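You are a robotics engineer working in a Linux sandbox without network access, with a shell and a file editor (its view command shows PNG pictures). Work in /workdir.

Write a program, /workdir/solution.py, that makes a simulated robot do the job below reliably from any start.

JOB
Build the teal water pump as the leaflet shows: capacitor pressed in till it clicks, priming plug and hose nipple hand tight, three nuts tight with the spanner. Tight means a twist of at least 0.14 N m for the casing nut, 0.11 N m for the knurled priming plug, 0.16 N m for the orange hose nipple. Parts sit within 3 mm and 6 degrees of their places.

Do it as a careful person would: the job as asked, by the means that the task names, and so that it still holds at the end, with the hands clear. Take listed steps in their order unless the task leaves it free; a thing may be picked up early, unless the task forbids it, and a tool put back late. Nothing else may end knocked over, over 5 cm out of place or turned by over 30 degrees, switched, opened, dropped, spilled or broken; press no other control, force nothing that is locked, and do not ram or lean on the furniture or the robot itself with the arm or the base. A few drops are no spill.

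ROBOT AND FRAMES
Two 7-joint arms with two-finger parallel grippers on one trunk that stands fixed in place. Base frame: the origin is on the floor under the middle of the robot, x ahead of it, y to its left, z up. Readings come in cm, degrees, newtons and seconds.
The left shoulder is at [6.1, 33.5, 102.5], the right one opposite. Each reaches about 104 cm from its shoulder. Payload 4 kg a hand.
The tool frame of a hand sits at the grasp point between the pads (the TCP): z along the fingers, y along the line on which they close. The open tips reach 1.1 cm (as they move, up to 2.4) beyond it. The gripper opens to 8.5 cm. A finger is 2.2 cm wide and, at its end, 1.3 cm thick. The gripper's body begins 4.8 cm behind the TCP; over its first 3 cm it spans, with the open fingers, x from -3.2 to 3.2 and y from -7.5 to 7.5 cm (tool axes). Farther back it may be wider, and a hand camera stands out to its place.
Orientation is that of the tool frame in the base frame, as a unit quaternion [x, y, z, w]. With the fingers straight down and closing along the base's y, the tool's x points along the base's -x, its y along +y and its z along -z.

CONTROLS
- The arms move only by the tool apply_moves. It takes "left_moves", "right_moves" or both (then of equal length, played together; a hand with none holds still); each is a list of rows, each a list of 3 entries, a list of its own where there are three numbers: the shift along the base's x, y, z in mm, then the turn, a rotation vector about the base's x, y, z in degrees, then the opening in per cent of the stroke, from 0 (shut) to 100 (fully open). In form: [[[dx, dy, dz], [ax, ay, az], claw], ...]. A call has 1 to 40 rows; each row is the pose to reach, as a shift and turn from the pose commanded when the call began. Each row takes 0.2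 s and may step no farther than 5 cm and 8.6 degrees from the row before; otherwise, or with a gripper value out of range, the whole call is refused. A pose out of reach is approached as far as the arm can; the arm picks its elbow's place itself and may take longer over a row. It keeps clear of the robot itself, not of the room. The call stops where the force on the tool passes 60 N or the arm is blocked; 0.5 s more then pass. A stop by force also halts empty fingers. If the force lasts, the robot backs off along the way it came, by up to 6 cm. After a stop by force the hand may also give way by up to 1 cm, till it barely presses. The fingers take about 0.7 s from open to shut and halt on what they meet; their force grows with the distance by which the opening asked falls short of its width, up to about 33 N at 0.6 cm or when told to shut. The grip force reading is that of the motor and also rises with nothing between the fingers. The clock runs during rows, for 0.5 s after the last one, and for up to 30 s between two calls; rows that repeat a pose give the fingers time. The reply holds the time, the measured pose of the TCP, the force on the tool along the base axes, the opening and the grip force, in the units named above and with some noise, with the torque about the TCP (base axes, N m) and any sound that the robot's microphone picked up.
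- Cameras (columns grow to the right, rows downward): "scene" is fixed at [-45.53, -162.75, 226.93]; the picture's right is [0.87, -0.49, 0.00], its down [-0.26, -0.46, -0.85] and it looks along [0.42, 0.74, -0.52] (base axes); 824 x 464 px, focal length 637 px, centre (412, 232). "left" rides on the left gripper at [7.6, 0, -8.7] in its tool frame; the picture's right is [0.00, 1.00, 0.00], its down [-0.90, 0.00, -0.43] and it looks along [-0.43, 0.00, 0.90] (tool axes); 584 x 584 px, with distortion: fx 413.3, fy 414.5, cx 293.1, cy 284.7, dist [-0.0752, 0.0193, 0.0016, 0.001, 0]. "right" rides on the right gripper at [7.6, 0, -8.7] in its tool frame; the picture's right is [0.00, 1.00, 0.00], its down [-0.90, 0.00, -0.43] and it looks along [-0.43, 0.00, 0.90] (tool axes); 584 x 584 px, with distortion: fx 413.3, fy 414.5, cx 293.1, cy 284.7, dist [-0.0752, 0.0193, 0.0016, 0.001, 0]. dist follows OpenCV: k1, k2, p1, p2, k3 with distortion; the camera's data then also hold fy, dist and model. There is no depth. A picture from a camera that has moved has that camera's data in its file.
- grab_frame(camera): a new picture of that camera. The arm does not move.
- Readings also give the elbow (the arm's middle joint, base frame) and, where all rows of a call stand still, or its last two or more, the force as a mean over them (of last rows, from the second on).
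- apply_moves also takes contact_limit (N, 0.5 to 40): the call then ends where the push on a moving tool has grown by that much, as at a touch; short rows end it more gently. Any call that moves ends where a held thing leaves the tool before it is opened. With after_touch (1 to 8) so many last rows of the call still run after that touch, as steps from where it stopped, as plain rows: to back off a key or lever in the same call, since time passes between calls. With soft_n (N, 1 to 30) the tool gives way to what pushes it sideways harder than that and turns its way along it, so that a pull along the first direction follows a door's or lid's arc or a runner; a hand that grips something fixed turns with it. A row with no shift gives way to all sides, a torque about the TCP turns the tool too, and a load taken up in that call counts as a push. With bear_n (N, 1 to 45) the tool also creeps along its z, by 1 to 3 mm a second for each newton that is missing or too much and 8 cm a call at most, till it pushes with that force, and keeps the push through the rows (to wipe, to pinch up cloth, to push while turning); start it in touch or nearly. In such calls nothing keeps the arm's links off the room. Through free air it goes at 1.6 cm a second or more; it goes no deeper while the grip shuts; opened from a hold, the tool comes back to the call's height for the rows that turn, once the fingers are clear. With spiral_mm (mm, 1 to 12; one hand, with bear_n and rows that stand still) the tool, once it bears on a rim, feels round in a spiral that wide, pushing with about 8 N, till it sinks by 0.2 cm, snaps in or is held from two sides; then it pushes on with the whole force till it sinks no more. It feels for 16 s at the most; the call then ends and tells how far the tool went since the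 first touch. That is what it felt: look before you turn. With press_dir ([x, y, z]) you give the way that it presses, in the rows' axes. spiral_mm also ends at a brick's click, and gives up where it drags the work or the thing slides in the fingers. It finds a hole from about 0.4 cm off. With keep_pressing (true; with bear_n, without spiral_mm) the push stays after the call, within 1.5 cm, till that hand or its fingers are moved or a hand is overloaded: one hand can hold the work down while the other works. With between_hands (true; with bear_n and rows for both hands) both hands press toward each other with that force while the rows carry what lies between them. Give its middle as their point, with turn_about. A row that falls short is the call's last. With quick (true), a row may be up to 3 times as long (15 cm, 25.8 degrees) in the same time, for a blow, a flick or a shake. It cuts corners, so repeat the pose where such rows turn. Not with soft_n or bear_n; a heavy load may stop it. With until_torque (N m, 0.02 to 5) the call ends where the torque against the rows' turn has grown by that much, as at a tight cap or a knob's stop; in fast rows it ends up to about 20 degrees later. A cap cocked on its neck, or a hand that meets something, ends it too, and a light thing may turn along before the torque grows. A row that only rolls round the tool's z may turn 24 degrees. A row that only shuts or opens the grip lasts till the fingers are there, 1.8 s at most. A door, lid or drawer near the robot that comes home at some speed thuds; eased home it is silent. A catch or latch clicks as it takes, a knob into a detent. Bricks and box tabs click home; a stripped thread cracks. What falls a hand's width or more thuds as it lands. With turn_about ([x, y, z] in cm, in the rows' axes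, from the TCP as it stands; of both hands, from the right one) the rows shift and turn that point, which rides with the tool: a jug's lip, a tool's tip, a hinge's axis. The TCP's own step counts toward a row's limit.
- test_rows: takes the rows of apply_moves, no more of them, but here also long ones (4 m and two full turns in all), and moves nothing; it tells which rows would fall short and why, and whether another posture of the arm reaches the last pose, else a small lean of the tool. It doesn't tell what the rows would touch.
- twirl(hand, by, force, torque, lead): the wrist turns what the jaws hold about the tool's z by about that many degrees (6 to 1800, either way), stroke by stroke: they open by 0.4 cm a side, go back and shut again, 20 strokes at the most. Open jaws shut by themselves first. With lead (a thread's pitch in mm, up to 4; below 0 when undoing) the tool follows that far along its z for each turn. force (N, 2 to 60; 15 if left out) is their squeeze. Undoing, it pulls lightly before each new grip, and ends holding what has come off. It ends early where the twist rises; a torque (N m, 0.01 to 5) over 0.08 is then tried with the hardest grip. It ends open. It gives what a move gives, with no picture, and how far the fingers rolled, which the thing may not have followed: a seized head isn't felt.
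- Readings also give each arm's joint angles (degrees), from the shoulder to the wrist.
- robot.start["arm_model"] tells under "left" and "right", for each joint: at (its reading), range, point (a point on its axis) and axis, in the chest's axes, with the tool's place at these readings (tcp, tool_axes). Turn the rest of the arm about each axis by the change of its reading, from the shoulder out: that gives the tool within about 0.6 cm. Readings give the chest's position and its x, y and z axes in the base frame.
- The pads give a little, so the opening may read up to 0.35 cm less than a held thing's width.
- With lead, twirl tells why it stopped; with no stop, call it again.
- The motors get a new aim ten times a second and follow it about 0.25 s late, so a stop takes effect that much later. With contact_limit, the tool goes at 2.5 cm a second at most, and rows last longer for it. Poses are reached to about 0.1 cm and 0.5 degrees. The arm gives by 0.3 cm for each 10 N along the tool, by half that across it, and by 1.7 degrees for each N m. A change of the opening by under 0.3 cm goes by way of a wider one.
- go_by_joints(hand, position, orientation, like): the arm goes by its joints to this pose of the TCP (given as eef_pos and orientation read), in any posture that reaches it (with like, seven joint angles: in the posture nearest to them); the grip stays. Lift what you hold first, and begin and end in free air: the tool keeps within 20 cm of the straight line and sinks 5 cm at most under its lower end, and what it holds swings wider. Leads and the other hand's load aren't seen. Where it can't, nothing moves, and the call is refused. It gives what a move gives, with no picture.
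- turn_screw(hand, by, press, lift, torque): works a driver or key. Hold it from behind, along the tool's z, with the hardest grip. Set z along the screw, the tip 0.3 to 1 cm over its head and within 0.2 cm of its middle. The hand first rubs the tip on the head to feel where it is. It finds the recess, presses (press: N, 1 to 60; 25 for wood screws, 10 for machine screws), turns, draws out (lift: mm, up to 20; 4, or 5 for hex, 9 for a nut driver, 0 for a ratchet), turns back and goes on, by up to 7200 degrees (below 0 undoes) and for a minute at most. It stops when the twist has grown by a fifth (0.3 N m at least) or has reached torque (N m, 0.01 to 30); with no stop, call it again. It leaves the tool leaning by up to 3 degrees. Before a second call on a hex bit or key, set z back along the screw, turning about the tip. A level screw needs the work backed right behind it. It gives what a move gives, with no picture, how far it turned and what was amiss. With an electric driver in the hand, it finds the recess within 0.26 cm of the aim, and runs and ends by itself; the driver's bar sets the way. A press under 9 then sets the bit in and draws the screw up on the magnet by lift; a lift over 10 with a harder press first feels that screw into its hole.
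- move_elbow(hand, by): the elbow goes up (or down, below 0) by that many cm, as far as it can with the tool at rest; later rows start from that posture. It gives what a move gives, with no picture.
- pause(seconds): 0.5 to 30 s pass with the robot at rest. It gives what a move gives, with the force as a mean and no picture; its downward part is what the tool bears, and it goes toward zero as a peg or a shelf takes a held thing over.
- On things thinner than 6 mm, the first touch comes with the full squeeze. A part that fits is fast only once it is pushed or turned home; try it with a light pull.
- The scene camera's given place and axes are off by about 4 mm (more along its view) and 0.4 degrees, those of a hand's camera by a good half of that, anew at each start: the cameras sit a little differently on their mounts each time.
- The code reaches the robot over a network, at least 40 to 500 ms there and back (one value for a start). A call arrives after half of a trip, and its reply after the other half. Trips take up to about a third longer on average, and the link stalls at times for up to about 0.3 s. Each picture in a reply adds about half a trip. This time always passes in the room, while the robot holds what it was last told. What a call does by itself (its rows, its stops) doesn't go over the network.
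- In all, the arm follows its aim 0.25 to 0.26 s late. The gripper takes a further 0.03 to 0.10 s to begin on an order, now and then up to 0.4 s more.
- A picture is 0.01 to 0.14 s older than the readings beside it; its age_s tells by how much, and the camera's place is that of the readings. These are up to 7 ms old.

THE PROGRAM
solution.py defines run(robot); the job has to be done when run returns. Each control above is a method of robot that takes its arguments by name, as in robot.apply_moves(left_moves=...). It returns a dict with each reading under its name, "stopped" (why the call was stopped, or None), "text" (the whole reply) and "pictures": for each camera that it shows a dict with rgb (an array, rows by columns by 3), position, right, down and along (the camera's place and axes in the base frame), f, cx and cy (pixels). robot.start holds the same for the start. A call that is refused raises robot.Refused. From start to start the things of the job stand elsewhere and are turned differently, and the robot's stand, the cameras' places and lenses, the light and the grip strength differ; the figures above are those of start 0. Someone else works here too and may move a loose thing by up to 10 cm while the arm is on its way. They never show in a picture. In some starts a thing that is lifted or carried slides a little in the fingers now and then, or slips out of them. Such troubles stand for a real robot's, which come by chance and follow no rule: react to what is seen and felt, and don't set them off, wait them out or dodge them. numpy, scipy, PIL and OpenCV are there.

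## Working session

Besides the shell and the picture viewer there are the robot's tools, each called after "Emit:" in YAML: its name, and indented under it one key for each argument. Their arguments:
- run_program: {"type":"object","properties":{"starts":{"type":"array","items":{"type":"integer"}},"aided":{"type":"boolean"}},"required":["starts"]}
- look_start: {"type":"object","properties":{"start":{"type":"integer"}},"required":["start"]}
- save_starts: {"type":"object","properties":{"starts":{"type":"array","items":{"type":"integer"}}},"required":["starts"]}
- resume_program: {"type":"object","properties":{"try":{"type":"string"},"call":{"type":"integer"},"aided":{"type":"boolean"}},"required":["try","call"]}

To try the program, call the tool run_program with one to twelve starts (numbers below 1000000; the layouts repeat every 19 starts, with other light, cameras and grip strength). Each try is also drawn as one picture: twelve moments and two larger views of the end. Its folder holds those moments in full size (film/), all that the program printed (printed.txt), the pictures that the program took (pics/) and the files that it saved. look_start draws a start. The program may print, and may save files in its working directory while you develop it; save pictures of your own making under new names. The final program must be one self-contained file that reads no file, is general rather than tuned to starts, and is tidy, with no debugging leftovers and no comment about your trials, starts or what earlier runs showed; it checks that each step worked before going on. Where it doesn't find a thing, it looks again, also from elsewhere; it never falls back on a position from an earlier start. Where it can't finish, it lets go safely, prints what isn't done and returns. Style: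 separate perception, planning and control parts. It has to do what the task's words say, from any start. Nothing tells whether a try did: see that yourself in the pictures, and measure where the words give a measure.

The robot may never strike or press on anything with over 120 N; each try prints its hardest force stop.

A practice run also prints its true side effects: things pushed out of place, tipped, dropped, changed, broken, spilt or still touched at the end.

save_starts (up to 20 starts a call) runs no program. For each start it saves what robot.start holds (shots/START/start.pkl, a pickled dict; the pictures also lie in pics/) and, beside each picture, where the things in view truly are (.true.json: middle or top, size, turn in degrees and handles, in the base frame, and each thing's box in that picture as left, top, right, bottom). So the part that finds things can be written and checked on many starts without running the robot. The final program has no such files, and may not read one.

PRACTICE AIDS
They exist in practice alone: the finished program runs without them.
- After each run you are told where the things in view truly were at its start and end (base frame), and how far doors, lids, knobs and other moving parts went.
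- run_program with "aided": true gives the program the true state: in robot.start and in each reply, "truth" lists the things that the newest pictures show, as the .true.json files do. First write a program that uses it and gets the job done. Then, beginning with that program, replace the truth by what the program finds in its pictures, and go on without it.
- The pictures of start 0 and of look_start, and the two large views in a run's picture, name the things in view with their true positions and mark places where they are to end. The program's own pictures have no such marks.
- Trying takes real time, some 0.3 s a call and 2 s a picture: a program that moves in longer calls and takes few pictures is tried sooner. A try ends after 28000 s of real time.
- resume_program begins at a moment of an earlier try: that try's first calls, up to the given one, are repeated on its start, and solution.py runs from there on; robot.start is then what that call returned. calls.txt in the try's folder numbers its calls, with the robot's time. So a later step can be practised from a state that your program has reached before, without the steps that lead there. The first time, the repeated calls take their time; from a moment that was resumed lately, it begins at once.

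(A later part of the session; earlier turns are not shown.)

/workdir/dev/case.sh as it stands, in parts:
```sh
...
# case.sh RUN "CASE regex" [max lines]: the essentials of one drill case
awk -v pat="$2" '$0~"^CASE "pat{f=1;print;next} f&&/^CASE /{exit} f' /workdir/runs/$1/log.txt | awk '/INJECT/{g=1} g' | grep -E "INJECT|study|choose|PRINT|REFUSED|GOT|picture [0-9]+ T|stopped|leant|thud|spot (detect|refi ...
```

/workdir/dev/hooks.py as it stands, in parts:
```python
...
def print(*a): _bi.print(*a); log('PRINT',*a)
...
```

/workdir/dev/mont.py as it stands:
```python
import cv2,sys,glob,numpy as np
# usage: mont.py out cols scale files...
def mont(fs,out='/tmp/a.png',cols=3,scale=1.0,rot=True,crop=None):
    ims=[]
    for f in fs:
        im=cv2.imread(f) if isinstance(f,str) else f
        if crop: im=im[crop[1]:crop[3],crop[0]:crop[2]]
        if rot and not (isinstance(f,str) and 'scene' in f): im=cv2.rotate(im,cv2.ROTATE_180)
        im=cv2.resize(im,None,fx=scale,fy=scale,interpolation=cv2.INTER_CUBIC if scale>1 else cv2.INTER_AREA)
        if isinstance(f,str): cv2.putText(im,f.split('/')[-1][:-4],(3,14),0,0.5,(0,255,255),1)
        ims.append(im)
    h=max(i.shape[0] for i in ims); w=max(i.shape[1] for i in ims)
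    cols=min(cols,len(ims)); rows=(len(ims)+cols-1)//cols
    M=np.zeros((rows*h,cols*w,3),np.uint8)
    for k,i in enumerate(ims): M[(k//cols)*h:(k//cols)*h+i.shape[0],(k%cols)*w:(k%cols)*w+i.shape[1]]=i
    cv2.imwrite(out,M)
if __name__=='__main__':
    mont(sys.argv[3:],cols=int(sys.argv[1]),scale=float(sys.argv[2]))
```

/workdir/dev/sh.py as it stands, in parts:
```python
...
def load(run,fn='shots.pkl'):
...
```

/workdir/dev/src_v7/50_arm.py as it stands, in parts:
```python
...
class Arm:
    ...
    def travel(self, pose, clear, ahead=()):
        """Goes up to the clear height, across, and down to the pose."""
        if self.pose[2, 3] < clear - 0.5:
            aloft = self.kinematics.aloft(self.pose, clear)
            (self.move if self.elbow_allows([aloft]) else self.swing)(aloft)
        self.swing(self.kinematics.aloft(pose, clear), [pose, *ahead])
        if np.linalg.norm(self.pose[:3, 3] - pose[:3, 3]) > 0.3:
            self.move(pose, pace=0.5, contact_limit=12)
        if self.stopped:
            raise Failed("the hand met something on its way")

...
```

```bash
cd /workdir; for d in runs/03[0-3]_start* runs/02[0-9]_start*; do [ -f $d/log.txt ] && awk -v d=$d '/STEP 8 /{f=1} f&&/choose_grasp/{cg=$0} f&&/\[0.0,0.0,30.0\]/{a=$0; for(i=0;i<6;i++){getline; if($0~/ apply /){print d, cg; print "   " a; print "   " $0; exit}}}' $d/log.txt | sed -E 's/apply//; s/ t[0-9.]+ //; s/T\[[^]]*\]//; s/ w.*e([0-9]+)/ e\1/; s/head pan.*//; s/fetch choose_grasp//' | cut -c1-130; done | head -120
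```

```text
runs/030_start19      (np.float64(20.0), 22)
   #331  [3] [0.0,0.0,30.0] r0.0 c0 -> [79.1,15.58,84.26] y19.8 l22.0 F[0.4,0.5,-7.2]  e20 
   #334  [5] [1.0,0.7,149.4] r0.2 c0 -> [79.11,15.64,98.95] y19.8 l22.0 F[0.0,0.5,-7.7]  e21 
runs/030_start23      (np.float64(30.0), 22)
   #313  [3] [0.0,0.0,30.0] r0.0 c0 -> [78.89,7.62,84.0] y30.0 l21.7 F[-1.3,0.1,-7.4]  e14 
   #316  [6] [-25.6,13.0,149.2] r0.3 c0 -> [76.45,8.86,100.3] y30.3 l22.3 F[-1.3,-0.3,3.3]  e16 
runs/030_start25      (np.float64(25.0), 22)
   #323  [3] [0.0,0.0,30.0] r0.0 c0 -> [79.24,9.83,84.21] y25.1 l21.9 F[-0.1,1.0,-7.0]  e16 
   #326  [6] [-10.9,4.8,149.7] r0.2 c0 -> [78.25,10.36,99.07] y25.1 l21.9 F[-0.3,-0.4,-7.9]  e18 
runs/030_start26      (np.float64(15.0), 22)
   #307  [3] [0.0,0.0,30.0] r0.0 c0 -> [79.71,15.46,83.96] y15.0 l21.7 F[-0.1,0.1,-7.2]  e20 
   #310  [6] [-0.3,0.5,150.1] r0.3 c0 -> [79.74,15.5,99.19] y15.0 l21.6 F[0.0,0.2,-7.1]  e21 
runs/030_start27      (np.float64(25.0), 22)
   #328  [3] [0.0,0.0,30.0] r0.0 c0 -> [79.02,10.39,84.3] y25.0 l21.8 F[1.0,0.9,-7.1]  e16 
   #331  [5] [-9.0,4.5,148.6] r0.2 c0 -> [78.1,10.74,99.04] y25.0 l21.8 F[0.0,0.8,-7.0]  e18 
runs/030_start30      (np.float64(20.0), 22)
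   #313  [3] [0.0,0.0,30.0] r0.0 c0 -> [80.06,15.17,84.0] y20.1 l21.8 F[-0.7,0.2,-7.5]  e19 
   #316  [5] [0.4,0.2,149.5] r0.3 c0 -> [80.1,15.27,98.82] y20.1 l21.7 F[0.8,0.0,-9.0]  e21 
runs/030_start33      (np.float64(35.0), 22)
   #306  [3] [0.0,0.0,30.0] r0.0 c0 -> [78.44,8.51,83.88] y35.2 l21.8 F[-0.4,-0.7,-6.6]  e15 
   #309  [6] [-27.8,13.9,149.4] r0.3 c0 -> [75.51,10.01,98.07] y34.9 l21.4 F[0.8,0.7,-9.7]  e16 
runs/030_start35      (np.float64(25.0), 22)
   #310  [3] [0.0,0.0,30.0] r0.0 c0 -> [80.69,11.45,82.46] y24.8 l20.9 F[-0.7,0.8,-7.2]  e17 
   #313  [6] [-21.7,8.7,166.4] r0.7 c0 -> [79.03,12.1,100.03] y25.1 l21.9 F[0.0,0.1,-9.2]  e18 
runs/031_start4      (np.float64(30.0), 22)
   #321  [3] [0.0,0.0,30.0] r0.0 c0 -> [78.96,7.61,84.35] y30.0 l22.0 F[0.7,-0.1,-6.4]  e15 
   #324  [6] [-25.0,12.8,149.6] r0.2 c0 -> [76.46,8.8,100.53] y30.2 l22.5 F[-0.9,-0.6,3.0]  e17 
runs/031_start7      (np.float64(15.0), 22)
   #335  [3] [0.0,0.0,30.0] r0.0 c0 -> [79.79,15.36,84.27] y15.1 l21.8 F[-0.3,0.1,-7.3]  e20 
   #338  [5] [-0.2,0.1,149.4] r0.3 c0 -> [79.73,15.45,98.82] y15.0 l21.5 F[0.0,0.7,-9.9]  e21 
runs/032_start37      (np.float64(30.0), 22)
   #312  [3] [0.0,0.0,30.0] r0.0 c0 -> [79.53,9.28,83.16] y29.8 l21.3 F[0.3,0.1,-6.6]  e15 
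   #315  [6] [-24.5,11.7,159.5] r0.7 c0 -> [77.29,10.33,99.01] y29.8 l21.9 F[-0.1,-0.1,-8.5]  e17 
runs/032_start38      (np.float64(20.0), 22)
   #318  [3] [0.0,0.0,30.0] r0.0 c0 -> [78.97,15.57,84.22] y19.9 l22.0 F[0.3,0.2,-8.6]  e20 
   #321  [5] [0.2,0.7,148.4] r0.3 c0 -> [79.13,15.54,99.02] y19.9 l21.9 F[0.8,0.3,-7.0]  e21 
runs/032_start39      (np.float64(25.0), 22)
   #330  [3] [0.0,0.0,30.0] r0.0 c0 -> [81.67,14.81,84.38] y25.0 l22.2 F[1.6,0.3,-4.6]  e19 
   #333  [6] [-14.7,5.4,149.6] r0.1 c0 -> [79.91,15.49,98.81] y25.0 l21.7 F[-0.6,-0.6,-9.3]  e20 
runs/032_start40      (np.float64(35.0), 22)
   #325  [3] [0.0,0.0,30.0] r0.0 c0 -> [78.98,11.53,83.98] y34.8 l21.7 F[-0.6,-0.2,-6.8]  e16 
   #328  [6] [-19.9,9.2,149.4] r0.2 c0 -> [77.01,12.37,99.37] y34.9 l21.8 F[0.0,1.6,-6.1]  e18 
runs/032_start41      (np.float64(30.0), 22)
   #319  [3] [0.0,0.0,30.0] r0.0 c0 -> [79.38,8.47,84.16] y29.8 l21.7 F[0.9,-0.5,-6.7]  e15 
   #322  [6] [-25.0,11.8,149.4] r0.2 c0 -> [76.72,9.66,100.5] y29.9 l22.4 F[-1.8,0.1,2.5]  e17 
runs/032_start42      (np.float64(30.0), 22)
   #332  [3] [0.0,0.0,30.0] r0.0 c0 -> [78.86,7.66,84.2] y30.1 l21.9 F[0.7,0.1,-6.5]  e15 
   #335  [6] [-22.4,11.8,149.1] r0.2 c0 -> [76.68,8.68,100.43] y30.3 l22.5 F[0.2,-0.4,3.5]  e16 
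runs/032_start43      (np.float64(30.0), 22)
   #328  [3] [0.0,0.0,30.0] r0.0 c0 -> [80.82,14.2,84.46] y30.4 l21.8 F[0.2,0.1,-4.8]  e18 
   #331  [5] [-13.4,5.4,149.0] r0.3 c0 -> [79.43,14.72,100.01] y30.5 l22.0 F[-1.4,0.3,-0.4]  e19 
runs/033_start36      (np.float64(30.0), 22)
   #316  [3] [0.0,0.0,30.0] r0.0 c0 -> [79.6,7.51,82.36] y29.8 l21.4 F[-0.2,0.6,-6.4]  e14 
   #319  [6] [-35.9,17.9,167.6] r0.1 c0 -> [76.15,9.52,82.29] y27.6 l18.7 F[-0.7,1.6,-9.2]  e15 stopped in row 5 (left hand): the 
runs/033_start38      (np.float64(20.0), 22)
   #374  [3] [0.0,0.0,30.0] r0.0 c0 -> [79.01,15.5,84.03] y20.2 l21.7 F[-0.6,1.0,-7.8]  e19 
   #377  [5] [0.7,-0.9,149.8] r0.3 c0 -> [79.19,15.33,99.02] y20.1 l21.7 F[-0.2,-0.7,-7.8]  e20 
runs/033_start39      (np.float64(25.0), 22)
   #323  [3] [0.0,0.0,30.0] r0.0 c0 -> [81.54,14.89,84.12] y24.8 l21.8 F[0.4,-1.0,-6.4]  e19 
   #326  [5] [-13.6,5.5,148.9] r0.2 c0 -> [80.37,15.42,99.87] y25.1 l22.6 F[0.9,0.2,1.0]  e20 
runs/033_start40      (np.float64(35.0), 22)
   #317  [3] [0.0,0.0,30.0] r0.0 c0 -> [78.97,11.56,84.26] y34.9 l21.9 F[1.0,-0.3,-7.2]  e16 
   #320  [6] [-20.0,9.1,149.3] r0.1 c0 -> [76.95,12.35,99.28] y34.9 l21.9 F[-0.5,0.4,-6.9]  e18 
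runs/033_start41      (np.float64(30.0), 22)
   #743  [3] [0.0,0.0,30.0] r0.0 c0 -> [79.15,8.7,83.36] y30.0 l21.7 F[0.4,0.7,-7.7]  e15 
   #746  [6] [-24.0,12.1,149.7] r0.2 c0 -> [76.94,9.78,99.63] y30.5 l22.1 F[-0.1,-1.2,-3.7]  e17 
runs/033_start42      (np.float64(30.0), 22)
   #336  [3] [0.0,0.0,30.0] r0.0 c0 -> [79.0,7.55,84.2] y30.2 l21.7 F[0.9,0.0,-5.0]  e15 
   #339  [6] [-21.6,11.5,149.4] r0.3 c0 -> [76.84,8.67,100.24] y30.4 l22.8 F[-1.0,0.1,1.5]  e16 
runs/033_start43      (np.float64(30.0), 22)
   #309  [3] [0.0,0.0,30.0] r0.0 c0 -> [80.82,14.16,84.48] y29.9 l21.9 F[0.6,-0.1,-5.0]  e18 
   #312  [5] [-13.2,4.6,149.2] r0.2 c0 -> [79.31,14.67,99.95] y30.0 l22.0 F[-0.3,-0.3,-1.9]  e20 
runs/033_start44      (np.float64(25.0), 22)
   #353  [3] [0.0,0.0,30.0] r0.0 c0 -> [79.14,9.67,84.31] y24.9 l21.9 F[0.6,-0.3,-7.1]  e16 
   #356  [6] [-14.6,5.4,149.6] r0.3 c0 -> [77.59,10.32,99.36] y24.9 l21.9 F[0.6,0.4,-6.7]  e18 
runs/033_start45      (np.float64(15.0), 22)
   #313  [3] [0.0,0.0,30.0] r0.0 c0 -> [79.69,15.43,84.23] y15.3 l21.8 F[-0.3,-0.3,-7.1]  e20 
   #316  [5] [-0.3,0.1,149.9] r0.4 c0 -> [79.73,15.42,99.13] y15.3 l21.8 F[-0.1,0.6,-6.9]  e21 
runs/033_start47      (np.float64(20.0), 22)
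   #331  [3] [0.0,0.0,30.0] r0.0 c0 -> [78.8,13.91,84.18] y20.3 l21.7 F[-0.3,0.0,-7.9]  e19 
   #334  [5] [-0.4,0.5,149.1] r0.2 c0 -> [78.68,13.83,99.16] y20.4 l21.7 F[-1.4,-0.6,-7.7]  e20 
runs/024_start0      (np.float64(20.0), np.int64(22))
   #307  [3] [0.0,0.0,30.0] r0.0 c0 -> [78.99,15.6,84.11] y20.1 l21.9 F[-0.6,-0.9,-6.4]  e19 
   #308  [5] [-0.2,0.7,149.4] r0.3 c0 -> [78.81,15.64,98.79] y20.3 l21.9 F[0.0,0.8,-7.1]  e21 
runs/024_start3      (np.float64(30.0), np.int64(22))
   #327  [3] [0.0,0.0,30.0] r0.0 c0 -> [79.15,8.6,83.18] y29.8 l21.6 F[0.4,-0.6,-7.0]  e15 
   #328  [6] [-28.4,9.7,159.1] r0.0 c0 -> [76.5,9.52,98.15] y29.5 l21.3 F[0.9,-0.5,-9.2]  e16 
runs/024_start4      (np.float64(30.0), np.int64(22))
   #312  [3] [0.0,0.0,30.0] r0.0 c0 -> [78.94,7.57,84.04] y29.8 l22.0 F[0.1,-0.2,-6.3]  e14 
   #313  [6] [-25.9,9.8,149.7] r0.2 c0 -> [76.47,8.48,100.26] y30.2 l22.6 F[0.8,0.4,3.2]  e16 
runs/025_start1      (np.float64(20.0), 22)
   #387  [3] [0.0,0.0,30.0] r0.0 c0 -> [81.72,14.87,84.34] y20.0 l21.8 F[-0.4,0.3,-7.1]  e19 
   #390  [6] [-10.4,2.2,149.9] r0.4 c0 -> [80.6,15.21,98.77] y19.9 l21.2 F[-0.2,0.1,-9.8]  e21 
runs/025_start10      (np.float64(20.0), 22)
   #393  [3] [0.0,0.0,30.0] r0.0 c0 -> [79.29,14.18,84.17] y19.9 l21.9 F[-0.1,0.0,-7.2]  e19 
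   #396  [5] [-0.6,0.2,148.8] r0.3 c0 -> [79.44,14.15,98.81] y19.9 l21.6 F[0.8,0.9,-9.3]  e20 
runs/025_start12      (np.float64(35.0), 22)
   #361  [3] [0.0,0.0,30.0] r0.0 c0 -> [78.95,11.95,84.2] y34.7 l21.7 F[-1.4,-0.1,-6.9]  e16 
   #364  [6] [-18.3,5.0,149.9] r0.4 c0 -> [77.01,12.58,99.15] y34.7 l21.5 F[0.4,-0.1,-8.4]  e18 
runs/025_start2      (np.float64(30.0), 22)
   #325  [3] [0.0,0.0,30.0] r0.0 c0 -> [78.66,11.47,84.14] y30.2 l21.9 F[0.4,0.2,-6.9]  e17 
   #328  [6] [-12.3,1.4,149.8] r0.3 c0 -> [77.85,11.72,99.18] y30.2 l21.8 F[-0.3,0.1,-7.6]  e18 
runs/025_start5      (np.float64(30.0), 22)
   #310  [3] [0.0,0.0,30.0] r0.0 c0 -> [80.83,14.19,84.54] y30.3 l22.2 F[0.6,0.0,-3.4]  e18 
   #313  [6] [-16.8,5.0,149.1] r0.2 c0 -> [79.04,14.73,99.08] y30.2 l22.2 F[0.1,0.6,-5.8]  e19 
runs/025_start9      (np.float64(15.0), 22)
   #309  [3] [0.0,0.0,30.0] r0.0 c0 -> [78.8,13.83,84.07] y15.4 l21.9 F[-0.5,0.8,-6.9]  e19 
   #312  [5] [-0.3,0.0,149.4] r0.4 c0 -> [78.79,13.86,99.1] y15.4 l21.9 F[-0.1,0.2,-7.8]  e21 
runs/027_start0      (np.float64(20.0), 22)
   #334  [3] [0.0,0.0,30.0] r0.0 c0 -> [78.93,15.48,84.16] y20.1 l21.9 F[-0.3,0.4,-7.0]  e19 
   #337  [6] [-0.4,-0.4,150.1] r0.4 c0 -> [78.92,15.45,99.01] y20.1 l22.0 F[0.4,0.0,-6.9]  e21 
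runs/027_start1      (np.float64(25.0), 22)
   #312  [3] [0.0,0.0,30.0] r0.0 c0 -> [81.7,14.84,84.39] y25.1 l21.8 F[0.2,0.1,-5.3]  e19 
   #315  [6] [-15.6,3.6,150.4] r0.1 c0 -> [80.17,15.37,99.76] y25.3 l21.9 F[0.7,-0.4,-4.4]  e20 
runs/027_start11      (np.float64(20.0), 22)
   #328  [3] [0.0,0.0,30.0] r0.0 c0 -> [80.07,15.19,84.15] y20.1 l21.9 F[0.4,0.4,-7.4]  e20 
   #331  [5] [-0.2,0.5,149.3] r0.1 c0 -> [80.09,15.17,99.27] y20.1 l21.8 F[-0.1,-0.2,-7.2]  e21 
runs/027_start14      (np.float64(35.0), 22)
   #310  [3] [0.0,0.0,30.0] r0.0 c0 -> [78.55,8.46,84.11] y34.9 l21.7 F[0.0,-0.5,-6.9]  e15 
   #313  [6] [-26.7,9.1,149.5] r0.3 c0 -> [75.87,9.3,100.05] y35.1 l21.8 F[-0.4,-0.7,-3.2]  e16 
```

```bash
cd /workdir; sed -n '649,2100p' runs/033_start45/log.txt | grep -E "PRINT|study|choose_|haul|make_room|tow|find_pump refine|spot detect|stopped|heard| c0 .*w0" | sed -E "s/ apply / /; s/ g[0-9.]+ e[0-9]+//; s/F\[[^]]*\]M/M/; s/contact_limit/cl/; s/head pan,tilt: \[15.6,40.1\]//; s/the force on the tool changed.*/TOUCH/; s/T\[[^]]*\]//" | cut -c1-190 | head -90
```

```text
PRINT running down nut 2: the hand met something on its way
    search study nut at [61.5 35.8 74.1] -> (61.20,37.07,74.58) y91.6 l83.4 axis b2 mid [61.53 37.08 74.62] s0.46
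    find_pump refine (70.11,35.67,74.12) y-64.8 l0.0 d[-0.  0.  0.] dy-0.3 s0.51
    find_pump refine (72.92,30.19,74.12) y-64.8 l0.0 d[-0.  0.  0.] dy-0.1 s0.50
    make_room ROOM (72.92,30.19,74.12) y-64.8 l0.0
    search study nut at [61.5 37.1 74.1] -> (61.36,35.51,74.33) y88.8 l75.0 axis b-0 mid [61.68 35.51 74.41] s0.29
    search study nut at [67.4 26.6 74.1] -> (68.63,24.94,74.05) y-32.7 l88.2 axis b57 mid [68.81 25.21 74.06] s0.12
    search study nut at [68.3 25.3 74.1] -> (69.42,24.99,74.04) y-33.4 l87.4 axis b57 mid [69.6  25.26 74.05] s0.25
    search study nut at [65.3 25.9 74.1] -> (66.27,27.47,74.77) y-69.4 l80.1 axis b21 mid [66.57 27.59 74.83] s0.08
    search study nut at [72.7  2.2 74.1] -> (73.38,0.66,75.86) y-0.3 l88.9 axis b90 mid [73.39  0.99 75.87] s0.20
    search study nut at [69.8  1.9 74.1] -> (70.78,1.88,73.74) y7.3 l85.8 axis b97 mid [70.74  2.2  73.77] s0.38
PRINT running down nut 2: it lies out of the arm's reach
    search study nut at [70.7  2.2 74.1] -> (71.18,1.79,74.78) y-178.4 l90.0 axis b92 mid [71.17  2.12 74.78] s0.42
    search study nut at [72.7  2.2 74.1] -> (70.85,1.97,74.21) y19.1 l81.9 axis b109 mid [70.75  2.28 74.25] s0.22
    search study nut at [68.2 25.4 74.1] -> (69.00,24.19,76.26) y-32.7 l87.6 axis b57 mid [69.18 24.46 76.28] s0.19
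    search study nut at [67.4 26.6 74.1] -> (66.80,27.24,73.73) y-44.5 l84.6 axis b46 mid [67.03 27.47 73.76] s0.18
    turn_over choose_lift [71.15  2.64 76.92] yaw 92 tilt 14 w1.3 set 62 cost 2
    turn_over choose_spot (55.51,23.25,75.62) y-40.0 l118.0
#753 [10] [0.0,0.0,-25.0] r0.0 c33 {'cl': 5} t1723.0 -> [71.17,2.67,78.34] y91.7 l14.2 F[-0.7,0.4,0.5]  w2.81  | stopped in row 7 (left hand): TOUCH
PRINT running down nut 2: the fingers met something
    search study nut at [71.2  2.1 74.1] -> (70.63,1.86,73.73) y7.7 l85.4 axis b98 mid [70.59  2.18 73.75] s0.40
    search study nut at [72.8  2.  74.1] -> (73.70,0.13,74.04) y29.1 l0.0 axis b0 mid [73.7   0.13 74.37] s0.10
    search study nut at [68.2 25.4 74.1] -> (67.79,25.78,79.48) y142.5 l85.1 axis b52 mid [67.99 26.04 79.51] s0.24
    search study nut at [73.7 -2.9 74.1] -> (71.83,-3.69,74.68) y-0.2 l85.4 axis b90 mid [71.83 -3.37 74.71] s0.32
PRINT running down nut 2: it lies out of the arm's reach
    search study nut at [70.6  2.2 74.1] -> (70.63,1.87,73.88) y-173.2 l85.4 axis b97 mid [70.59  2.19 73.91] s0.40
    search study nut at [72.7  2.2 74.1] -> (74.43,0.64,77.59) y0.4 l88.6 axis b90 mid [74.43  0.97 77.59] s0.21
    search study nut at [68.3 25.3 74.1] -> (69.48,24.84,74.93) y-33.6 l87.8 axis b56 mid [69.66 25.11 74.94] s0.24
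    search study nut at [67.4 26.6 74.1] -> (68.73,24.77,75.01) y-31.7 l82.9 axis b58 mid [68.9  25.04 75.05] s0.20
    draw_out choose_drag (69.86,2.19,77.20) y0.0 l145.0 shift [-1.4 -7.9  0. ]
#937 [2] [0.0,0.0,0.0] r0.0 c0  t2177.7 -> [49.09,13.98,95.04] y0.0 l25.1 M[-0.11,-0.08,-0.04]  w0.0 
#938 [1] [0.4,-0.2,26.9] r0.1 c0  t2178.5 -> [49.11,13.96,97.74] y0.0 l25.1 F[-0.1,-0.6,0.0]  w0.0 
#941 [34] [0.0,0.0,-165.2] r0.0 c0 {'cl': 12} t2189.9 -> [69.91,2.29,81.14] y-0.0 l35.2 F[-0.2,0.2,-1.0]  w0.0 
#942 [28] [-0.0,-0.0,-55.0] r0.0 c0 {'cl': 4} t2194.0 -> [69.85,2.19,78.35] y-0.2 l35.2 F[-0.1,0.1,0.8]  w0.0  | stopped in row 17 (left hand): TOUCH
#943 [1] [-0.0,-0.0,-2.5] r0.0 c0  t2194.8 -> [69.86,2.18,78.35] y-0.0 l35.2 F[-2.2,0.1,3.8]  w0.0 
#944 [20] [-13.9,-78.8,0.0] r0.0 c0 {'cl': 20} t2199.4 -> [68.46,-5.65,78.35] y-0.2 l35.2 F[-0.5,1.9,5.4]  w0.0 g21.4 e-0 
#945 [6] [0.0,0.0,30.0] r0.0 c0  t2201.2 -> [68.42,-5.74,81.06] y-0.1 l35.2 F[-0.4,-0.7,-0.2]  w0.0 
    search study nut at [69.2 -5.6 74.1] -> (67.45,-6.54,74.35) y2.6 l86.4 axis b93 mid [67.44 -6.22 74.37] s0.40
    search study nut at [67.   4.6 74.1] -> (65.68,4.79,74.08) y96.9 l72.3 axis b8 mid [65.99  4.83 74.18] s0.11
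    search study nut at [73.9 -3.5 74.1] -> (72.51,-4.40,74.78) y-151.4 l90.0 axis b119 mid [72.35 -4.12 74.78] s0.25
    search study nut at [64.7  1.7 74.1] -> (62.30,0.61,74.16) y-1.2 l89.6 axis b-91 mid [62.29  0.28 74.16] s0.29
PRINT running down nut 2: it lies out of the arm's reach
    search study nut at [67.4 -6.2 74.1] -> (66.80,-6.70,76.12) y0.9 l85.6 axis b91 mid [66.8  -6.38 76.14] s0.40
    search study nut at [67.   4.4 74.1] -> (64.27,2.52,74.09) y-8.1 l0.0 axis b0 mid [64.27  2.52 74.41] s0.09
    search study nut at [64.7  1.7 74.1] -> (62.25,0.58,74.40) y-1.3 l89.8 axis b-91 mid [62.24  0.26 74.4 ] s0.29
    search study nut at [66.2 11.  74.1] -> (64.67,10.85,75.24) y96.8 l75.2 axis b6 mid [64.98 10.88 75.32] s0.13
    turn_over choose_lift [66.79 -5.85 78.27] yaw 91 tilt 14 w1.3 set 62 cost 1
    turn_over choose_spot (55.51,23.25,75.58) y-40.0 l118.0
#1136 [2] [0.0,0.0,0.0] r0.0 c0  t2702.3 -> [66.8,-5.88,78.19] y90.9 l14.1 M[0.15,-0.43,0.64]  w0.0 
PRINT running down nut 2: the fingers did not close on it
    search study nut at [66.8 -6.4 74.1] -> (66.06,-6.33,73.76) y-0.4 l84.1 axis b90 mid [66.06 -6.   73.8 ] s0.44
PRINT running down nut 2: it lies out of the arm's reach
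    search study nut at [66.1 -6.  74.1] -> (64.96,-7.08,74.58) y3.8 l89.7 axis b-86 mid [64.98 -7.4  74.58] s0.34
    search study nut at [67.1  4.6 74.1] -> (67.38,4.91,76.44) y-0.0 l0.0 axis b0 mid [67.38  4.91 76.76] s0.10
    search study nut at [65.   1.7 74.1] -> (62.67,0.59,74.34) y-0.6 l89.7 axis b-91 mid [62.67  0.27 74.34] s0.28
    search study nut at [63.7 -4.6 74.1] -> (62.17,-4.78,74.78) y161.4 l90.0 axis b71 mid [62.27 -4.47 74.78] s0.41
    draw_out choose_drag (62.42,-4.48,78.06) y0.0 l165.0 shift [-2.   3.5  0. ]
#1258 [2] [0.0,0.0,0.0] r0.0 c0  t3007.8 -> [49.04,14.01,95.05] y0.2 l25.0 M[-0.01,-0.06,-0.01]  w0.0 
#1259 [1] [-0.1,0.1,26.9] r0.2 c0  t3008.6 -> [49.0,14.02,97.71] y0.2 l25.0 F[0.1,-0.1,-1.2]  w0.0 
#1261 [32] [0.0,0.0,-156.6] r0.0 c0 {'cl': 12} t3019.1 -> [62.38,-4.46,82.04] y0.3 l15.2 F[-0.6,-0.7,-0.9]  w0.0 
#1262 [28] [-0.0,-0.0,-55.0] r0.0 c0 {'cl': 4} t3025.7 -> [62.38,-4.48,76.84] y0.3 l15.2 F[-0.3,-0.2,1.1]  w0.0  | stopped in row 28 (left hand): TOUCH
#1263 [1] [-0.0,-0.0,-2.5] r0.0 c0  t3026.5 -> [62.38,-4.49,76.81] y0.3 l15.2 F[-1.0,0.8,4.0]  w0.0 
#1264 [10] [-20.0,34.6,0.0] r0.0 c0 {'cl': 20} t3029.2 -> [60.57,-1.28,76.8] y0.2 l15.4 F[1.7,-1.2,2.9]  w0.0 
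#1265 [6] [0.0,0.0,30.0] r0.0 c0  t3031.0 -> [60.41,-0.96,79.61] y0.1 l15.2 F[0.2,-1.1,0.9]  w0.0 
    search study nut at [60.5 -1.3 74.1] -> (61.21,-0.40,77.20) y-2.0 l80.3 axis b88 mid [61.22 -0.08 77.26] s0.33
    search study nut at [67.1  4.6 74.1] -> (67.43,3.55,76.49) y-1.9 l87.8 axis b88 mid [67.44  3.87 76.5 ] s0.12
    search study nut at [66.2 11.2 74.1] -> (66.00,11.35,78.98) y-82.3 l73.8 axis b-173 mid [65.69 11.31 79.07] s0.13
    search study nut at [65.   1.7 74.1] -> (64.26,0.59,74.38) y0.0 l89.4 axis b-90 mid [64.26  0.27 74.39] s0.28
    turn_over choose_lift [61.24  0.27 78.66] yaw 88 tilt 14 w1.3 set 62 cost -2
    turn_over choose_spot (73.72,19.00,75.17) y0.0 l118.0
#1365 [2] [0.0,0.0,0.0] r0.0 c0  t3287.8 -> [61.18,0.27,78.69] y88.0 l14.1 M[0.02,-0.14,0.08]  w0.02 
PRINT running down nut 2: the fingers did not close on it
    search study nut at [61.2 -0.1 74.1] -> (59.56,-0.18,77.19) y-0.6 l84.6 axis b89 mid [59.56  0.15 77.22] s0.34
    search study nut at [67.1  4.6 74.1] -> (67.27,5.24,78.89) y0.1 l0.0 axis b0 mid [67.27  5.24 79.21] s0.11
    search study nut at [66.2 11.2 74.1] -> (64.66,10.86,75.29) y98.9 l75.4 axis b8 mid [64.97 10.9  75.37] s0.13
    search study nut at [64.9  1.7 74.1] -> (64.27,0.61,74.00) y-0.6 l89.7 axis b-91 mid [64.27  0.28 74.  ] s0.28
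    turn_over choose_lift [59.57  0.49 78.63] yaw 89 tilt 14 w1.3 set 62 cost -2
    turn_over choose_spot (56.36,21.61,75.22) y-60.0 l118.0
#1467 [2] [0.0,0.0,0.0] r0.0 c0  t3554.6 -> [59.59,0.48,78.66] y89.4 l14.1 M[0.03,-0.15,0.05]  w0.0 
PRINT running down nut 2: the fingers did not close on it
    search study nut at [59.6  0.1 74.1] -> (57.77,-0.12,77.11) y-1.3 l83.5 axis b89 mid [57.78  0.2  77.14] s0.28
    search study nut at [67.1  4.6 74.1] -> (67.03,3.28,75.76) y-6.6 l86.9 axis b83 mid [67.06  3.6  75.78] s0.10
    search study nut at [66.2 11.2 74.1] -> (65.00,11.45,74.78) y-82.3 l90.0 axis b-172 mid [64.68 11.41 74.78] s0.08
    search study nut at [65.   1.7 74.1] -> (64.28,0.60,74.24) y0.5 l89.6 axis b-89 mid [64.29  0.27 74.25] s0.28
    search study nut at [61.9 -3.4 74.1] -> (63.08,-4.33,74.78) y161.5 l90.0 axis b72 mid [63.19 -4.02 74.78] s0.41
    turn_over choose_lift [63.02 -4.53 76.92] yaw -108 tilt 14 w1.3 set 62 cost 2
    turn_over choose_spot (55.51,23.25,75.62) y-40.0 l118.0
#1583 [2] [0.0,0.0,0.0] r0.0 c0  t3873.4 -> [63.02,-4.58,76.91] y-108.6 l13.8 M[0.09,-0.15,0.2]  w0.0 
PRINT running down nut 2: the fingers did not close on it
    search study nut at [63.2 -4.  74.1] -> (63.60,-4.80,74.78) y162.0 l90.0 axis b72 mid [63.7  -4.49 74.78] s0.34
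```

```bash
cd /workdir; grep -n "def novelties" -A32 dev/src/30_percept.py; grep -n "def bench_map" -B6 -A22 dev/src/30_percept.py; grep -n "def study" -A40 dev/src/30_percept.py; grep -n "maps.pkl" dev/hooks.py; grep -nE "^#(408|411|414|418|423|428|433) " runs/033_start45/log.txt | cut -c1-40; ls runs/033_start45/pics | grep png | sed -n '8,20p;64,90p' | tr '\n' ' '
```

```text
374:def novelties(maps, earlier, part, bench, trail):
375-    """Points where something of a part's size has turned up on the bench, the plainest near its trail first."""
376-    def likelihood(item):
377-        return item[0] / (1 + (np.linalg.norm(trail - item[1][:2], axis=1).min(initial=40.0) / 10) ** 2)
378-
379-    found, near = [], np.ones((3, 3))
380-    size = min(part.radius, 2.5) / MAP_STEP
381-    for (now, clear), (was, _) in zip(maps, earlier):
382-        change = np.maximum(now - cv2.dilate(was, near), cv2.erode(was, near) - now).max(2)
383-        plain = is_mat(now) | is_wood(now) | (part.colour != "teal") & (now[..., 1] > 1.3 * now[..., 0])
384-        density = cv2.GaussianBlur(np.clip(4 * change - 0.3, 0, 1) * (clear & ~plain), (0, 0), 0.7 * size)
385-        peaks = np.argwhere((density == maximum_filter(density, int(3 * size))) & (density > 0.1))
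386-        found += [(density[i, j], np.array([MAP_XS[i], MAP_YS[j], bench])) for i, j in peaks]
387-    return [point for _, point in sorted(found, key=likelihood, reverse=True)]
388-
389-
390-def tumbled(views, part, point):
391-    """The likeliest poses of a part that has fallen over near a point; the first view is from above."""
392-    def polish(pose):
393-        return refine(views, part.solid, pose, (0.15, 0.15, 0.15, 0.7 * angle, 0.7 * angle, 0), 0.002, pose[:3, :3])
394-
395-    middle, reach = point + UP * max(part.solid.cylinders)[0], 1.2 + 0.25 * max(part.height, part.radius)
396-    steps = np.arange(-reach, reach, min(0.3, part.radius / 5))
397-    middles = middle + np.array(list(itertools.product(steps, steps, [0.0])))
398-    angle = np.clip(60 / part.height, 4, 15)
399-    found = []
400-    for yaw, lean in [(0, 180), *itertools.product(np.arange(0, 360, angle), (65, 90, 115))]:
401-        rotation = turn(UP, yaw) @ turn([1, 0, 0], lean)
402-        poses = np.tile(frame(rotation=rotation), (len(middles), 1, 1))
403-        poses[:, :3, 3] = middles - rotation[:, 2] * part.height / 2
404-        scores = agreement(views[:1], part.solid, poses, min(0.12, part.radius / 12))
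405-        found.append((scores.max(), poses[scores.argmax()]))
406-    sight = (views[0].eye - middle) / (views[0].eye - middle)[2]
361-
362-
363-def is_wood(image):
364-    return np.hypot(image[..., 0] / image[..., 1] - 1.28, image[..., 2] / image[..., 1] - 0.7) < 0.13
365-
366-
367:def bench_map(view, bench):
368-    """The bench as a view shows it, with the colour cast and the exposure taken out, and its mask."""
369-    image, clear = view.plan(MAP_XS, MAP_YS, bench + MAP_LEVEL)
370-    image = (cv2.GaussianBlur(image, (0, 0), 0.7) + 4) / view.white
371-    return (image / np.median(image[is_mat(image) & (clear > 0.9)])).astype(np.float32), clear > 0.9
372-
373-
374-def novelties(maps, earlier, part, bench, trail):
375-    """Points where something of a part's size has turned up on the bench, the plainest near its trail first."""
376-    def likelihood(item):
377-        return item[0] / (1 + (np.linalg.norm(trail - item[1][:2], axis=1).min(initial=40.0) / 10) ** 2)
378-
379-    found, near = [], np.ones((3, 3))
380-    size = min(part.radius, 2.5) / MAP_STEP
381-    for (now, clear), (was, _) in zip(maps, earlier):
382-        change = np.maximum(now - cv2.dilate(was, near), cv2.erode(was, near) - now).max(2)
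383-        plain = is_mat(now) | is_wood(now) | (part.colour != "teal") & (now[..., 1] > 1.3 * now[..., 0])
384-        density = cv2.GaussianBlur(np.clip(4 * change - 0.3, 0, 1) * (clear & ~plain), (0, 0), 0.7 * size)
385-        peaks = np.argwhere((density == maximum_filter(density, int(3 * size))) & (density > 0.1))
386-        found += [(density[i, j], np.array([MAP_XS[i], MAP_YS[j], bench])) for i, j in peaks]
387-    return [point for _, point in sorted(found, key=likelihood, reverse=True)]
388-
389-
488:def study(views, part, point, taken, steep=False):
489-    """The pose of a part that has come to rest near a point, whichever way up, and its score.
490-
491-    steep: whether there is something high for it to lean on.
492-    """
493-    def merit(fit):
494-        edges = sum(len(part.solid.seen_from(place(inverse(fit[0]), view.eye))[0]) for view in views)
495-        return agreement(views, part.solid, fit[0])[0] * edges ** 0.25 * (0.3 + colour_share(views, part, fit[0]))
496-
497-    if part is PLUG:
498-        views = [view.tinted() for view in views]
499-    fits, tumbles = standing(views, part, point, taken), part.solid and part is not SHIELD
500-    if part is SHIELD:
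501-        fits += [(part.upended(pose), score) for pose, score in standing(views, UNDERSIDE, point, taken)]
502-    if steep and part.wide and all(score < part.sure for _, score in fits):
503-        fits.append(aslant(views, part, point))
504-        if part is SHIELD and fits[-1][1] < part.sure:
505-            pose, score = aslant(views, UNDERSIDE, point)
506-            fits.append((part.upended(pose), score))
507-    if tumbles:
508-        fits = [(pose, score) for pose, score in fits if pose[2, 3] > point[2] - 0.3]
509-        fits += [(pose, score) for pose, score in tumbled(views, part, point)
510-                 if lean_of(pose) > LEANING
511-                 and all(gap(pose @ frame(UP * part.height / 2), other) > radius for other, radius in taken)]
512-    if not fits:
513-        return None, 0.0
514-    pose, score = max(fits, key=merit if tumbles else lambda fit: fit[1])
515-    score *= min(1.0, 0.5 + colour_share(views, part, pose))
516-    if part is CAPACITOR:
517-        pose = max(pose, part.upended(pose), key=lambda option: red_marks(views, option))
518-    elif part.solid and part.solid.reversible and lean_of(pose) > 90:
519-        pose = part.upended(pose)
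520-    if np.radians(lean_of(pose)) * part.extent < 0.13:
521-        pose = upright(pose[:3, 3], yaw_of(pose))
522-    return pose, score
523-
524-
49:    if job.maps and not _os.path.exists('maps.pkl'): pickle.dump({k:[(i.astype(np.float16),c) for i,c in v] for k,v in job.maps.items()},open('maps.pkl','wb'))
67:    mp=_os.path.dirname(_os.path.dirname(fn))+'/maps.pkl'
566:#408 picture 65 
569:#411 picture 66 
572:#414 picture 67 
576:#418 picture 68 
584:#423 picture 69 
589:#428 picture 70 T lead [62.4,-13.2,7
594:#433 picture 71 T plug [75.5,-11.2,7
020_left.png 024_left.png 028_left.png 033_left.png 043_left.png 053_left.png 060_left.png 068_left.png 073_left.png 076_left.png 089_left.png 094_left.png 1001_left.png 1213_left.png 1219_left.png 1224_left.png 1228_left.png 1231_left.png 1234_left.png 1238_left.png 1244_left.png 1249_left.png 1254_left.png 1258_left.png 1261_left.png 1264_left.png 1268_left.png 1273_left.png 1278_left.png 1284_left.png 1289_left.png 128_left.png 1294_left.png 1299_left.png 1304_left.png 1309_left.png 1314_left.png 1318_left.png 1321_left.png 1324_left.png 
```

```bash
cd /workdir; cat dev/sh.py | head -30; awk 'NR>649 && NR<800 && /picture|study/' runs/033_start45/log.txt | cut -c1-60 | head -40; python3 - <<'E'
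import pickle
d=pickle.load(open('/workdir/runs/033_start45/shots.pkl','rb')); print(sorted(d)[:80])
E
```

```text
import pickle,sys,cv2,numpy as np,glob
sys.path.insert(0,'/workdir/dev')
from mont import mont
def load(run,fn='shots.pkl'):
    f=open(sorted(glob.glob(f'/workdir/runs/{run}') or glob.glob(f'/workdir/runs/{run}_*'))[0]+'/'+fn,'rb'); S=[]
    while True:
        try: o=pickle.load(f)
        except Exception: break
        S+= o if isinstance(o,list) else [o]
    for p in S:
        if 'png' in p: p['rgb']=cv2.imdecode(p['png'],1)
    return S
if __name__=='__main__':
    S=load(sys.argv[1]); cols=int(sys.argv[2]); sc=float(sys.argv[3])
    idx=[int(i) for i in sys.argv[4].split(',')] if len(sys.argv)>4 else range(len(S))
    crop=[int(i) for i in sys.argv[5].split(',')] if len(sys.argv)>5 else None
    ims=[]
    for i in idx:
        im=cv2.cvtColor(S[i]['rgb'],cv2.COLOR_RGB2BGR).copy()
        if crop: im=im[crop[1]:crop[3],crop[0]:crop[2]].copy()
        cv2.putText(im,f"{i} {S[i]['tag']}",(3,14),0,0.5,(0,255,255),1); ims.append(im)
    mont(ims,cols=cols,scale=sc,rot=False)
#488 picture 82 
#493 picture 83 
#498 picture 84 
#503 picture 85 
    search study nut at [61.5 35.8 74.1] -> (61.20,37.07,74.
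#508 picture 86 
#511 picture 87 
#514 picture 88 
#518 picture 89 
#522 picture 90 
#533 picture 91 T housing [72.4,31.4,81.4] y-155.0 t0; rotor
#538 picture 92 
#543 picture 93 
#548 picture 94 
    search study nut at [61.5 37.1 74.1] -> (61.36,35.51,74.
#552 picture 95 
#555 picture 96 
#558 picture 97 
#562 picture 98 
#567 picture 99 
#573 picture 100 
#579 picture 101 
    search study nut at [67.4 26.6 74.1] -> (68.63,24.94,74.
#584 picture 102 
#590 picture 103 
#596 picture 104 
    search study nut at [68.3 25.3 74.1] -> (69.42,24.99,74.
#601 picture 105 
#606 picture 106 
#611 picture 107 
    search study nut at [65.3 25.9 74.1] -> (66.27,27.47,74.
#616 picture 108 
['age_s', 'along', 'cx', 'cy', 'dist', 'down', 'f', 'fy', 'model', 'mount', 'png', 'position', 'quat', 'right', 'tag', 'tcp', 'truth', 'width']
```

```bash
cd /workdir; python3 dev/sh.py 033_start45 4 0.72 2,67,69,71,83,92,93,94
```

```text
(no output)
```

View /tmp/a.png

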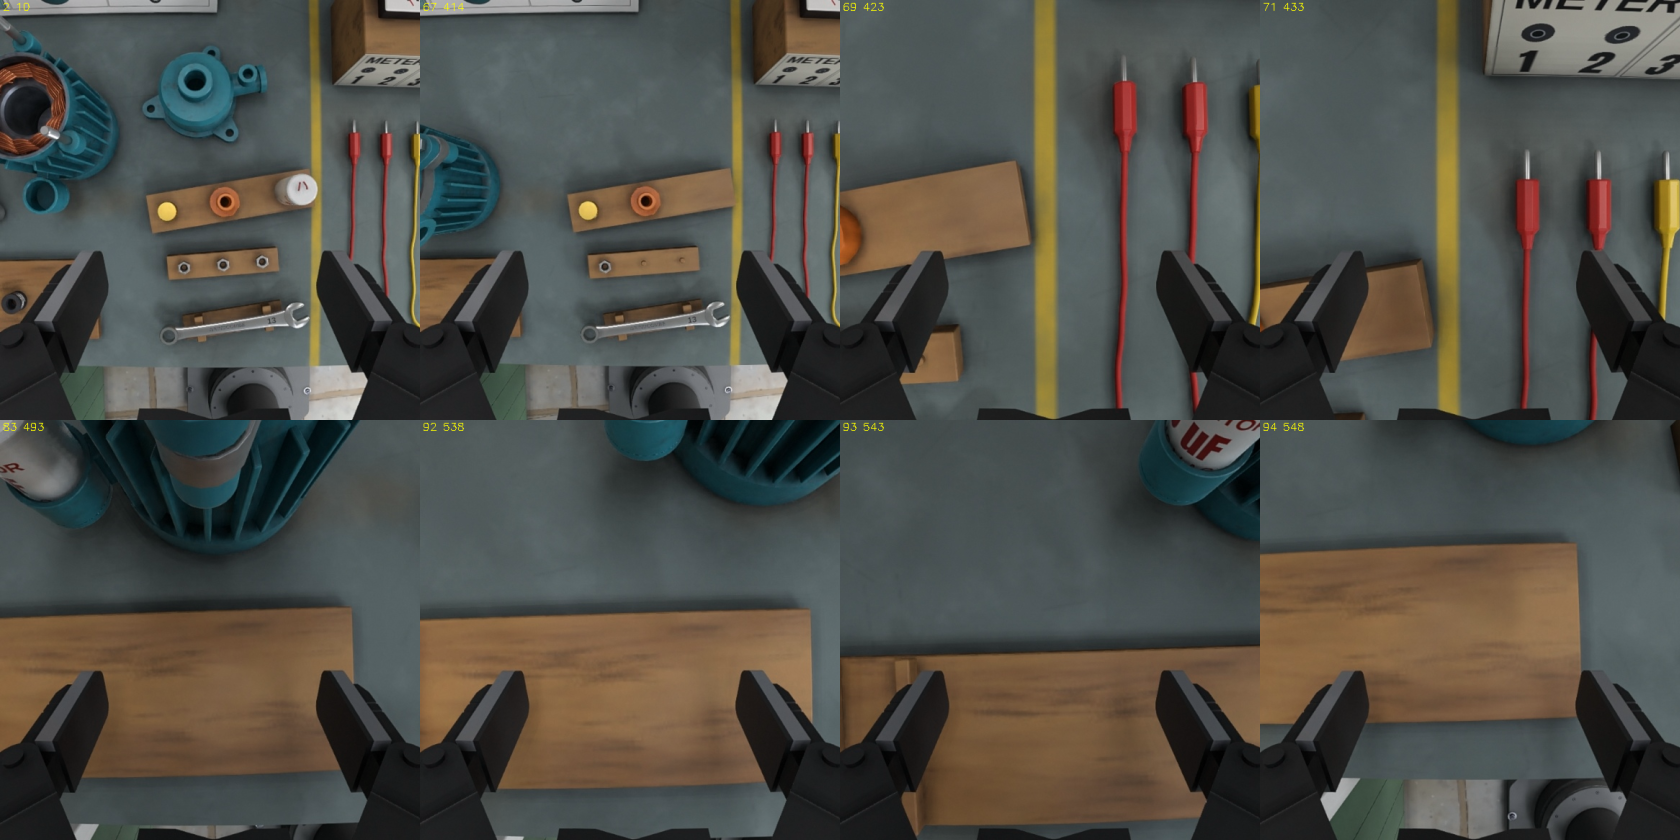

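```bash
cd /workdir; grep -n "def colour_share" -B22 -A22 dev/src/30_percept.py; grep -n "def is_mat" -A4 dev/src/30_percept.py; sed -n 406,420p dev/src/30_percept.py; grep -E "picture.*nut" runs/033_start45/log.txt | sed -n '/#399/,$p' | grep -oE "^#[0-9]+|nut \[[^]]*\] y[-0-9.]+ t[0-9]+" | tr '\n' ' ' | cut -c1-1500; echo; cat dev/studies.py
```

```text
177-        poses = np.tile(np.eye(4), (len(steps), 1, 1))
178-        poses[:, :3, :3] = rotations @ pose[:3, :3]
179-        poses[:, :3, 3] = centre + rotations @ (pose[:3, 3] - centre) + full[:, :3] @ axes.T
180-        return poses
181-
182-    for blur in (0.3, 0.2, 0.12, 0.06, 0.04, 0.0, 0.0, 0.0, 0.0, 0.0):
183-        steps = mean + rng.standard_normal((count, len(mean))) @ scatter.T
184-        steps[0] = mean
185-        scores = agreement(views, outline, poses_of(steps), blur * min(0.6, spread[:3].max()))
186-        scores -= pull * (steps ** 2).sum(1)
187-        elite = steps[np.argsort(-scores)[:count // 8]]
188-        mean = elite.mean(0)
189-        scatter = np.linalg.cholesky(0.85 * np.atleast_2d(np.cov(elite.T)) + 0.15 * scatter @ scatter.T)
190-    best = poses_of(mean[None])[0]
191-    return best, float(agreement(views, outline, best)[0])
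192-
193-
194-def best_yaw(views, outline, pose, period, blur=0.1):
195-    options = [turned(pose, a, pose[:3, 3], pose[:3, 2]) for a in np.arange(-period / 2, period / 2, 1.0)]
196-    return options[int(np.argmax(agreement(views, Outline(outline.points, outline.tangents), options, blur)))]
197-
198-
199:def colour_share(views, part, pose):
200-    """The share of the part's faces that show its colour; glare counts as half."""
201-    if not part.spots:
202-        return 1.0
203-    points = place(pose, np.vstack([ring(r, z).points for r, z in part.spots]))
204-    shares = []
205-    for view in views:
206-        pixels = view.project(points)
207-        seen = sample(view.clear, pixels)[:, 0] > 0.9
208-        if seen.sum() < 5:
209-            continue
210-        r, g, b = ((sample(view.rgb, pixels)[seen] + 1.0) / view.white).T
211-        level = np.median(view.rgb[:340:8, ::8])
212-        neutral = (r < 1.35 * b) & (g < 1.35 * r)
213-        tests = {"grey": neutral, "white": neutral & (g > 1.2 * level),
214-                 "black": (r < 1.5 * b) & (g < 1.4 * r) & (g < 1.1 * level),
215-                 "red": r > 1.3 * g, "teal": g > 1.3 * r, "brass": (g > 1.25 * b) & (r / g < 1.12 + 0.12 * g / b)}
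216-        shares.append(np.maximum(tests[part.colour], 0.5 * (g > 235)).mean())
217-    return float(np.mean(shares)) if shares else 0.0
218-
219-
220-def circle_peaks(views, part, foot, area, count):
221-    """Places in an area (x from, x to, y from, y to) where the part's circles show."""
359:def is_mat(image):
360-    return np.hypot((image[..., 0] / image[..., 1] - 0.9) / 0.06, (image[..., 2] / image[..., 1] - 0.98) / 0.1) < 1
361-
362-
363-def is_wood(image):
    sight = (views[0].eye - middle) / (views[0].eye - middle)[2]
    nudges = np.arange(-0.6, 0.61, 0.12)
    likely = [pose for _, pose in found[:1] + sorted(found[1:], key=lambda item: -item[0])[:10]]
    flat = [pose for _, pose in sorted(found, key=lambda item: -item[0]) if abs(pose[2, 2]) < 0.1][:3]
    fits = [refine(views, part.solid, pose, (0.3, 0.3, 0, 0, 0, angle)) for pose in flat]
    for pose in likely:
        centre = place(pose, UP * part.height / 2)
        for _ in range(2):
            options = [shifted(turned(pose, dip, centre, pose[:3, 0]), sight * rise)
                       for dip in np.arange(-12, 13, 3) for rise in np.arange(-2.6, 3.2, 0.2)]
            options = [p for p in options if place(p, part.solid.edges.points)[:, 2].min() > point[2] - 0.4] or [pose]
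            pose = options[agreement(views, part.solid, options, 0.07).argmax()]
            options = [pose @ frame(shift) for shift in itertools.product(nudges, nudges, nudges[3:-3:2])]
            pose = options[agreement(views, part.solid, options, 0.05).argmax()]
            centre = place(pose, UP * part.height / 2)
#399 nut [72.6,30.6,87.9] y-154.0 t0 nut [60.1,35.6,101.5] y-90.0 t25 #533 nut [75.4,25.1,87.9] y-154.0 t0 

# offline re-run of logged study calls whose part was really near the point
exec(open('/workdir/dev/pt.py').read())
import re
PN={p.name:p for p in (CAPACITOR,ROTOR,PLUG,NIPPLE,NUT,IMPELLER,BEARING,SEAL,SHIELD,GASKET,SPANNER,CASING)}
def studies(runs,names=None):
    for run in runs:
        S=load(run); pics=[]; done=set()
        for l in open(f'/workdir/runs/{run}/log.txt'):
            m=re.match(r'#\d+ picture (\d+)',l)
            if m: pics.append(int(m[1]))
            m=re.search(r'study (.*?) at \[(.*?)\] -> .*?(s[\d.]+)?$',l.strip())
            if not m or (names and m[1] not in names): continue
            part=PN[m[1]]; pt=np.array(m[2].split(),float)
            tr=[t for i in pics[-3:] for t in S[i]['truth'] or [] if NAMES.get(t['name']) is part]
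            if not tr: continue
            t=min(tr,key=lambda t:np.linalg.norm(np.array(t['centre'])[:2]-pt[:2]))
            if np.linalg.norm(np.array(t['centre'])[:2]-pt[:2])>1.2+0.25*max(part.height,part.radius)+(part is ROTOR): continue
            key=(part.name,tuple(np.round(t['centre'])),tuple(np.round(pt/2)))
            if key in done: continue
            done.add(key); yield run,pics[-3],part,pt,t,[mkview(S[i]) for i in pics[-3:]],m[3]
if __name__=='__main__':
    for run,i,part,pt,t,vs,old in studies(sys.argv[2:],sys.argv[1].split(',') if sys.argv[1]!='all' else None):
        t0=time.time(); p,s=study(vs,part,pt,[])
        if p is None: print(run,i,part.name,'NONE'); continue
        mid=place(p,UP*part.height/2); print(run[4:],i,part.name,t['centre'],'t',t.get('tilt'),'-> err',np.round(mid-t['centre'],1),'lean %.0f s%.2f'%(lean_of(p),s),'was',old,'%.0fs'%(time.time()-t0),flush=True)
```

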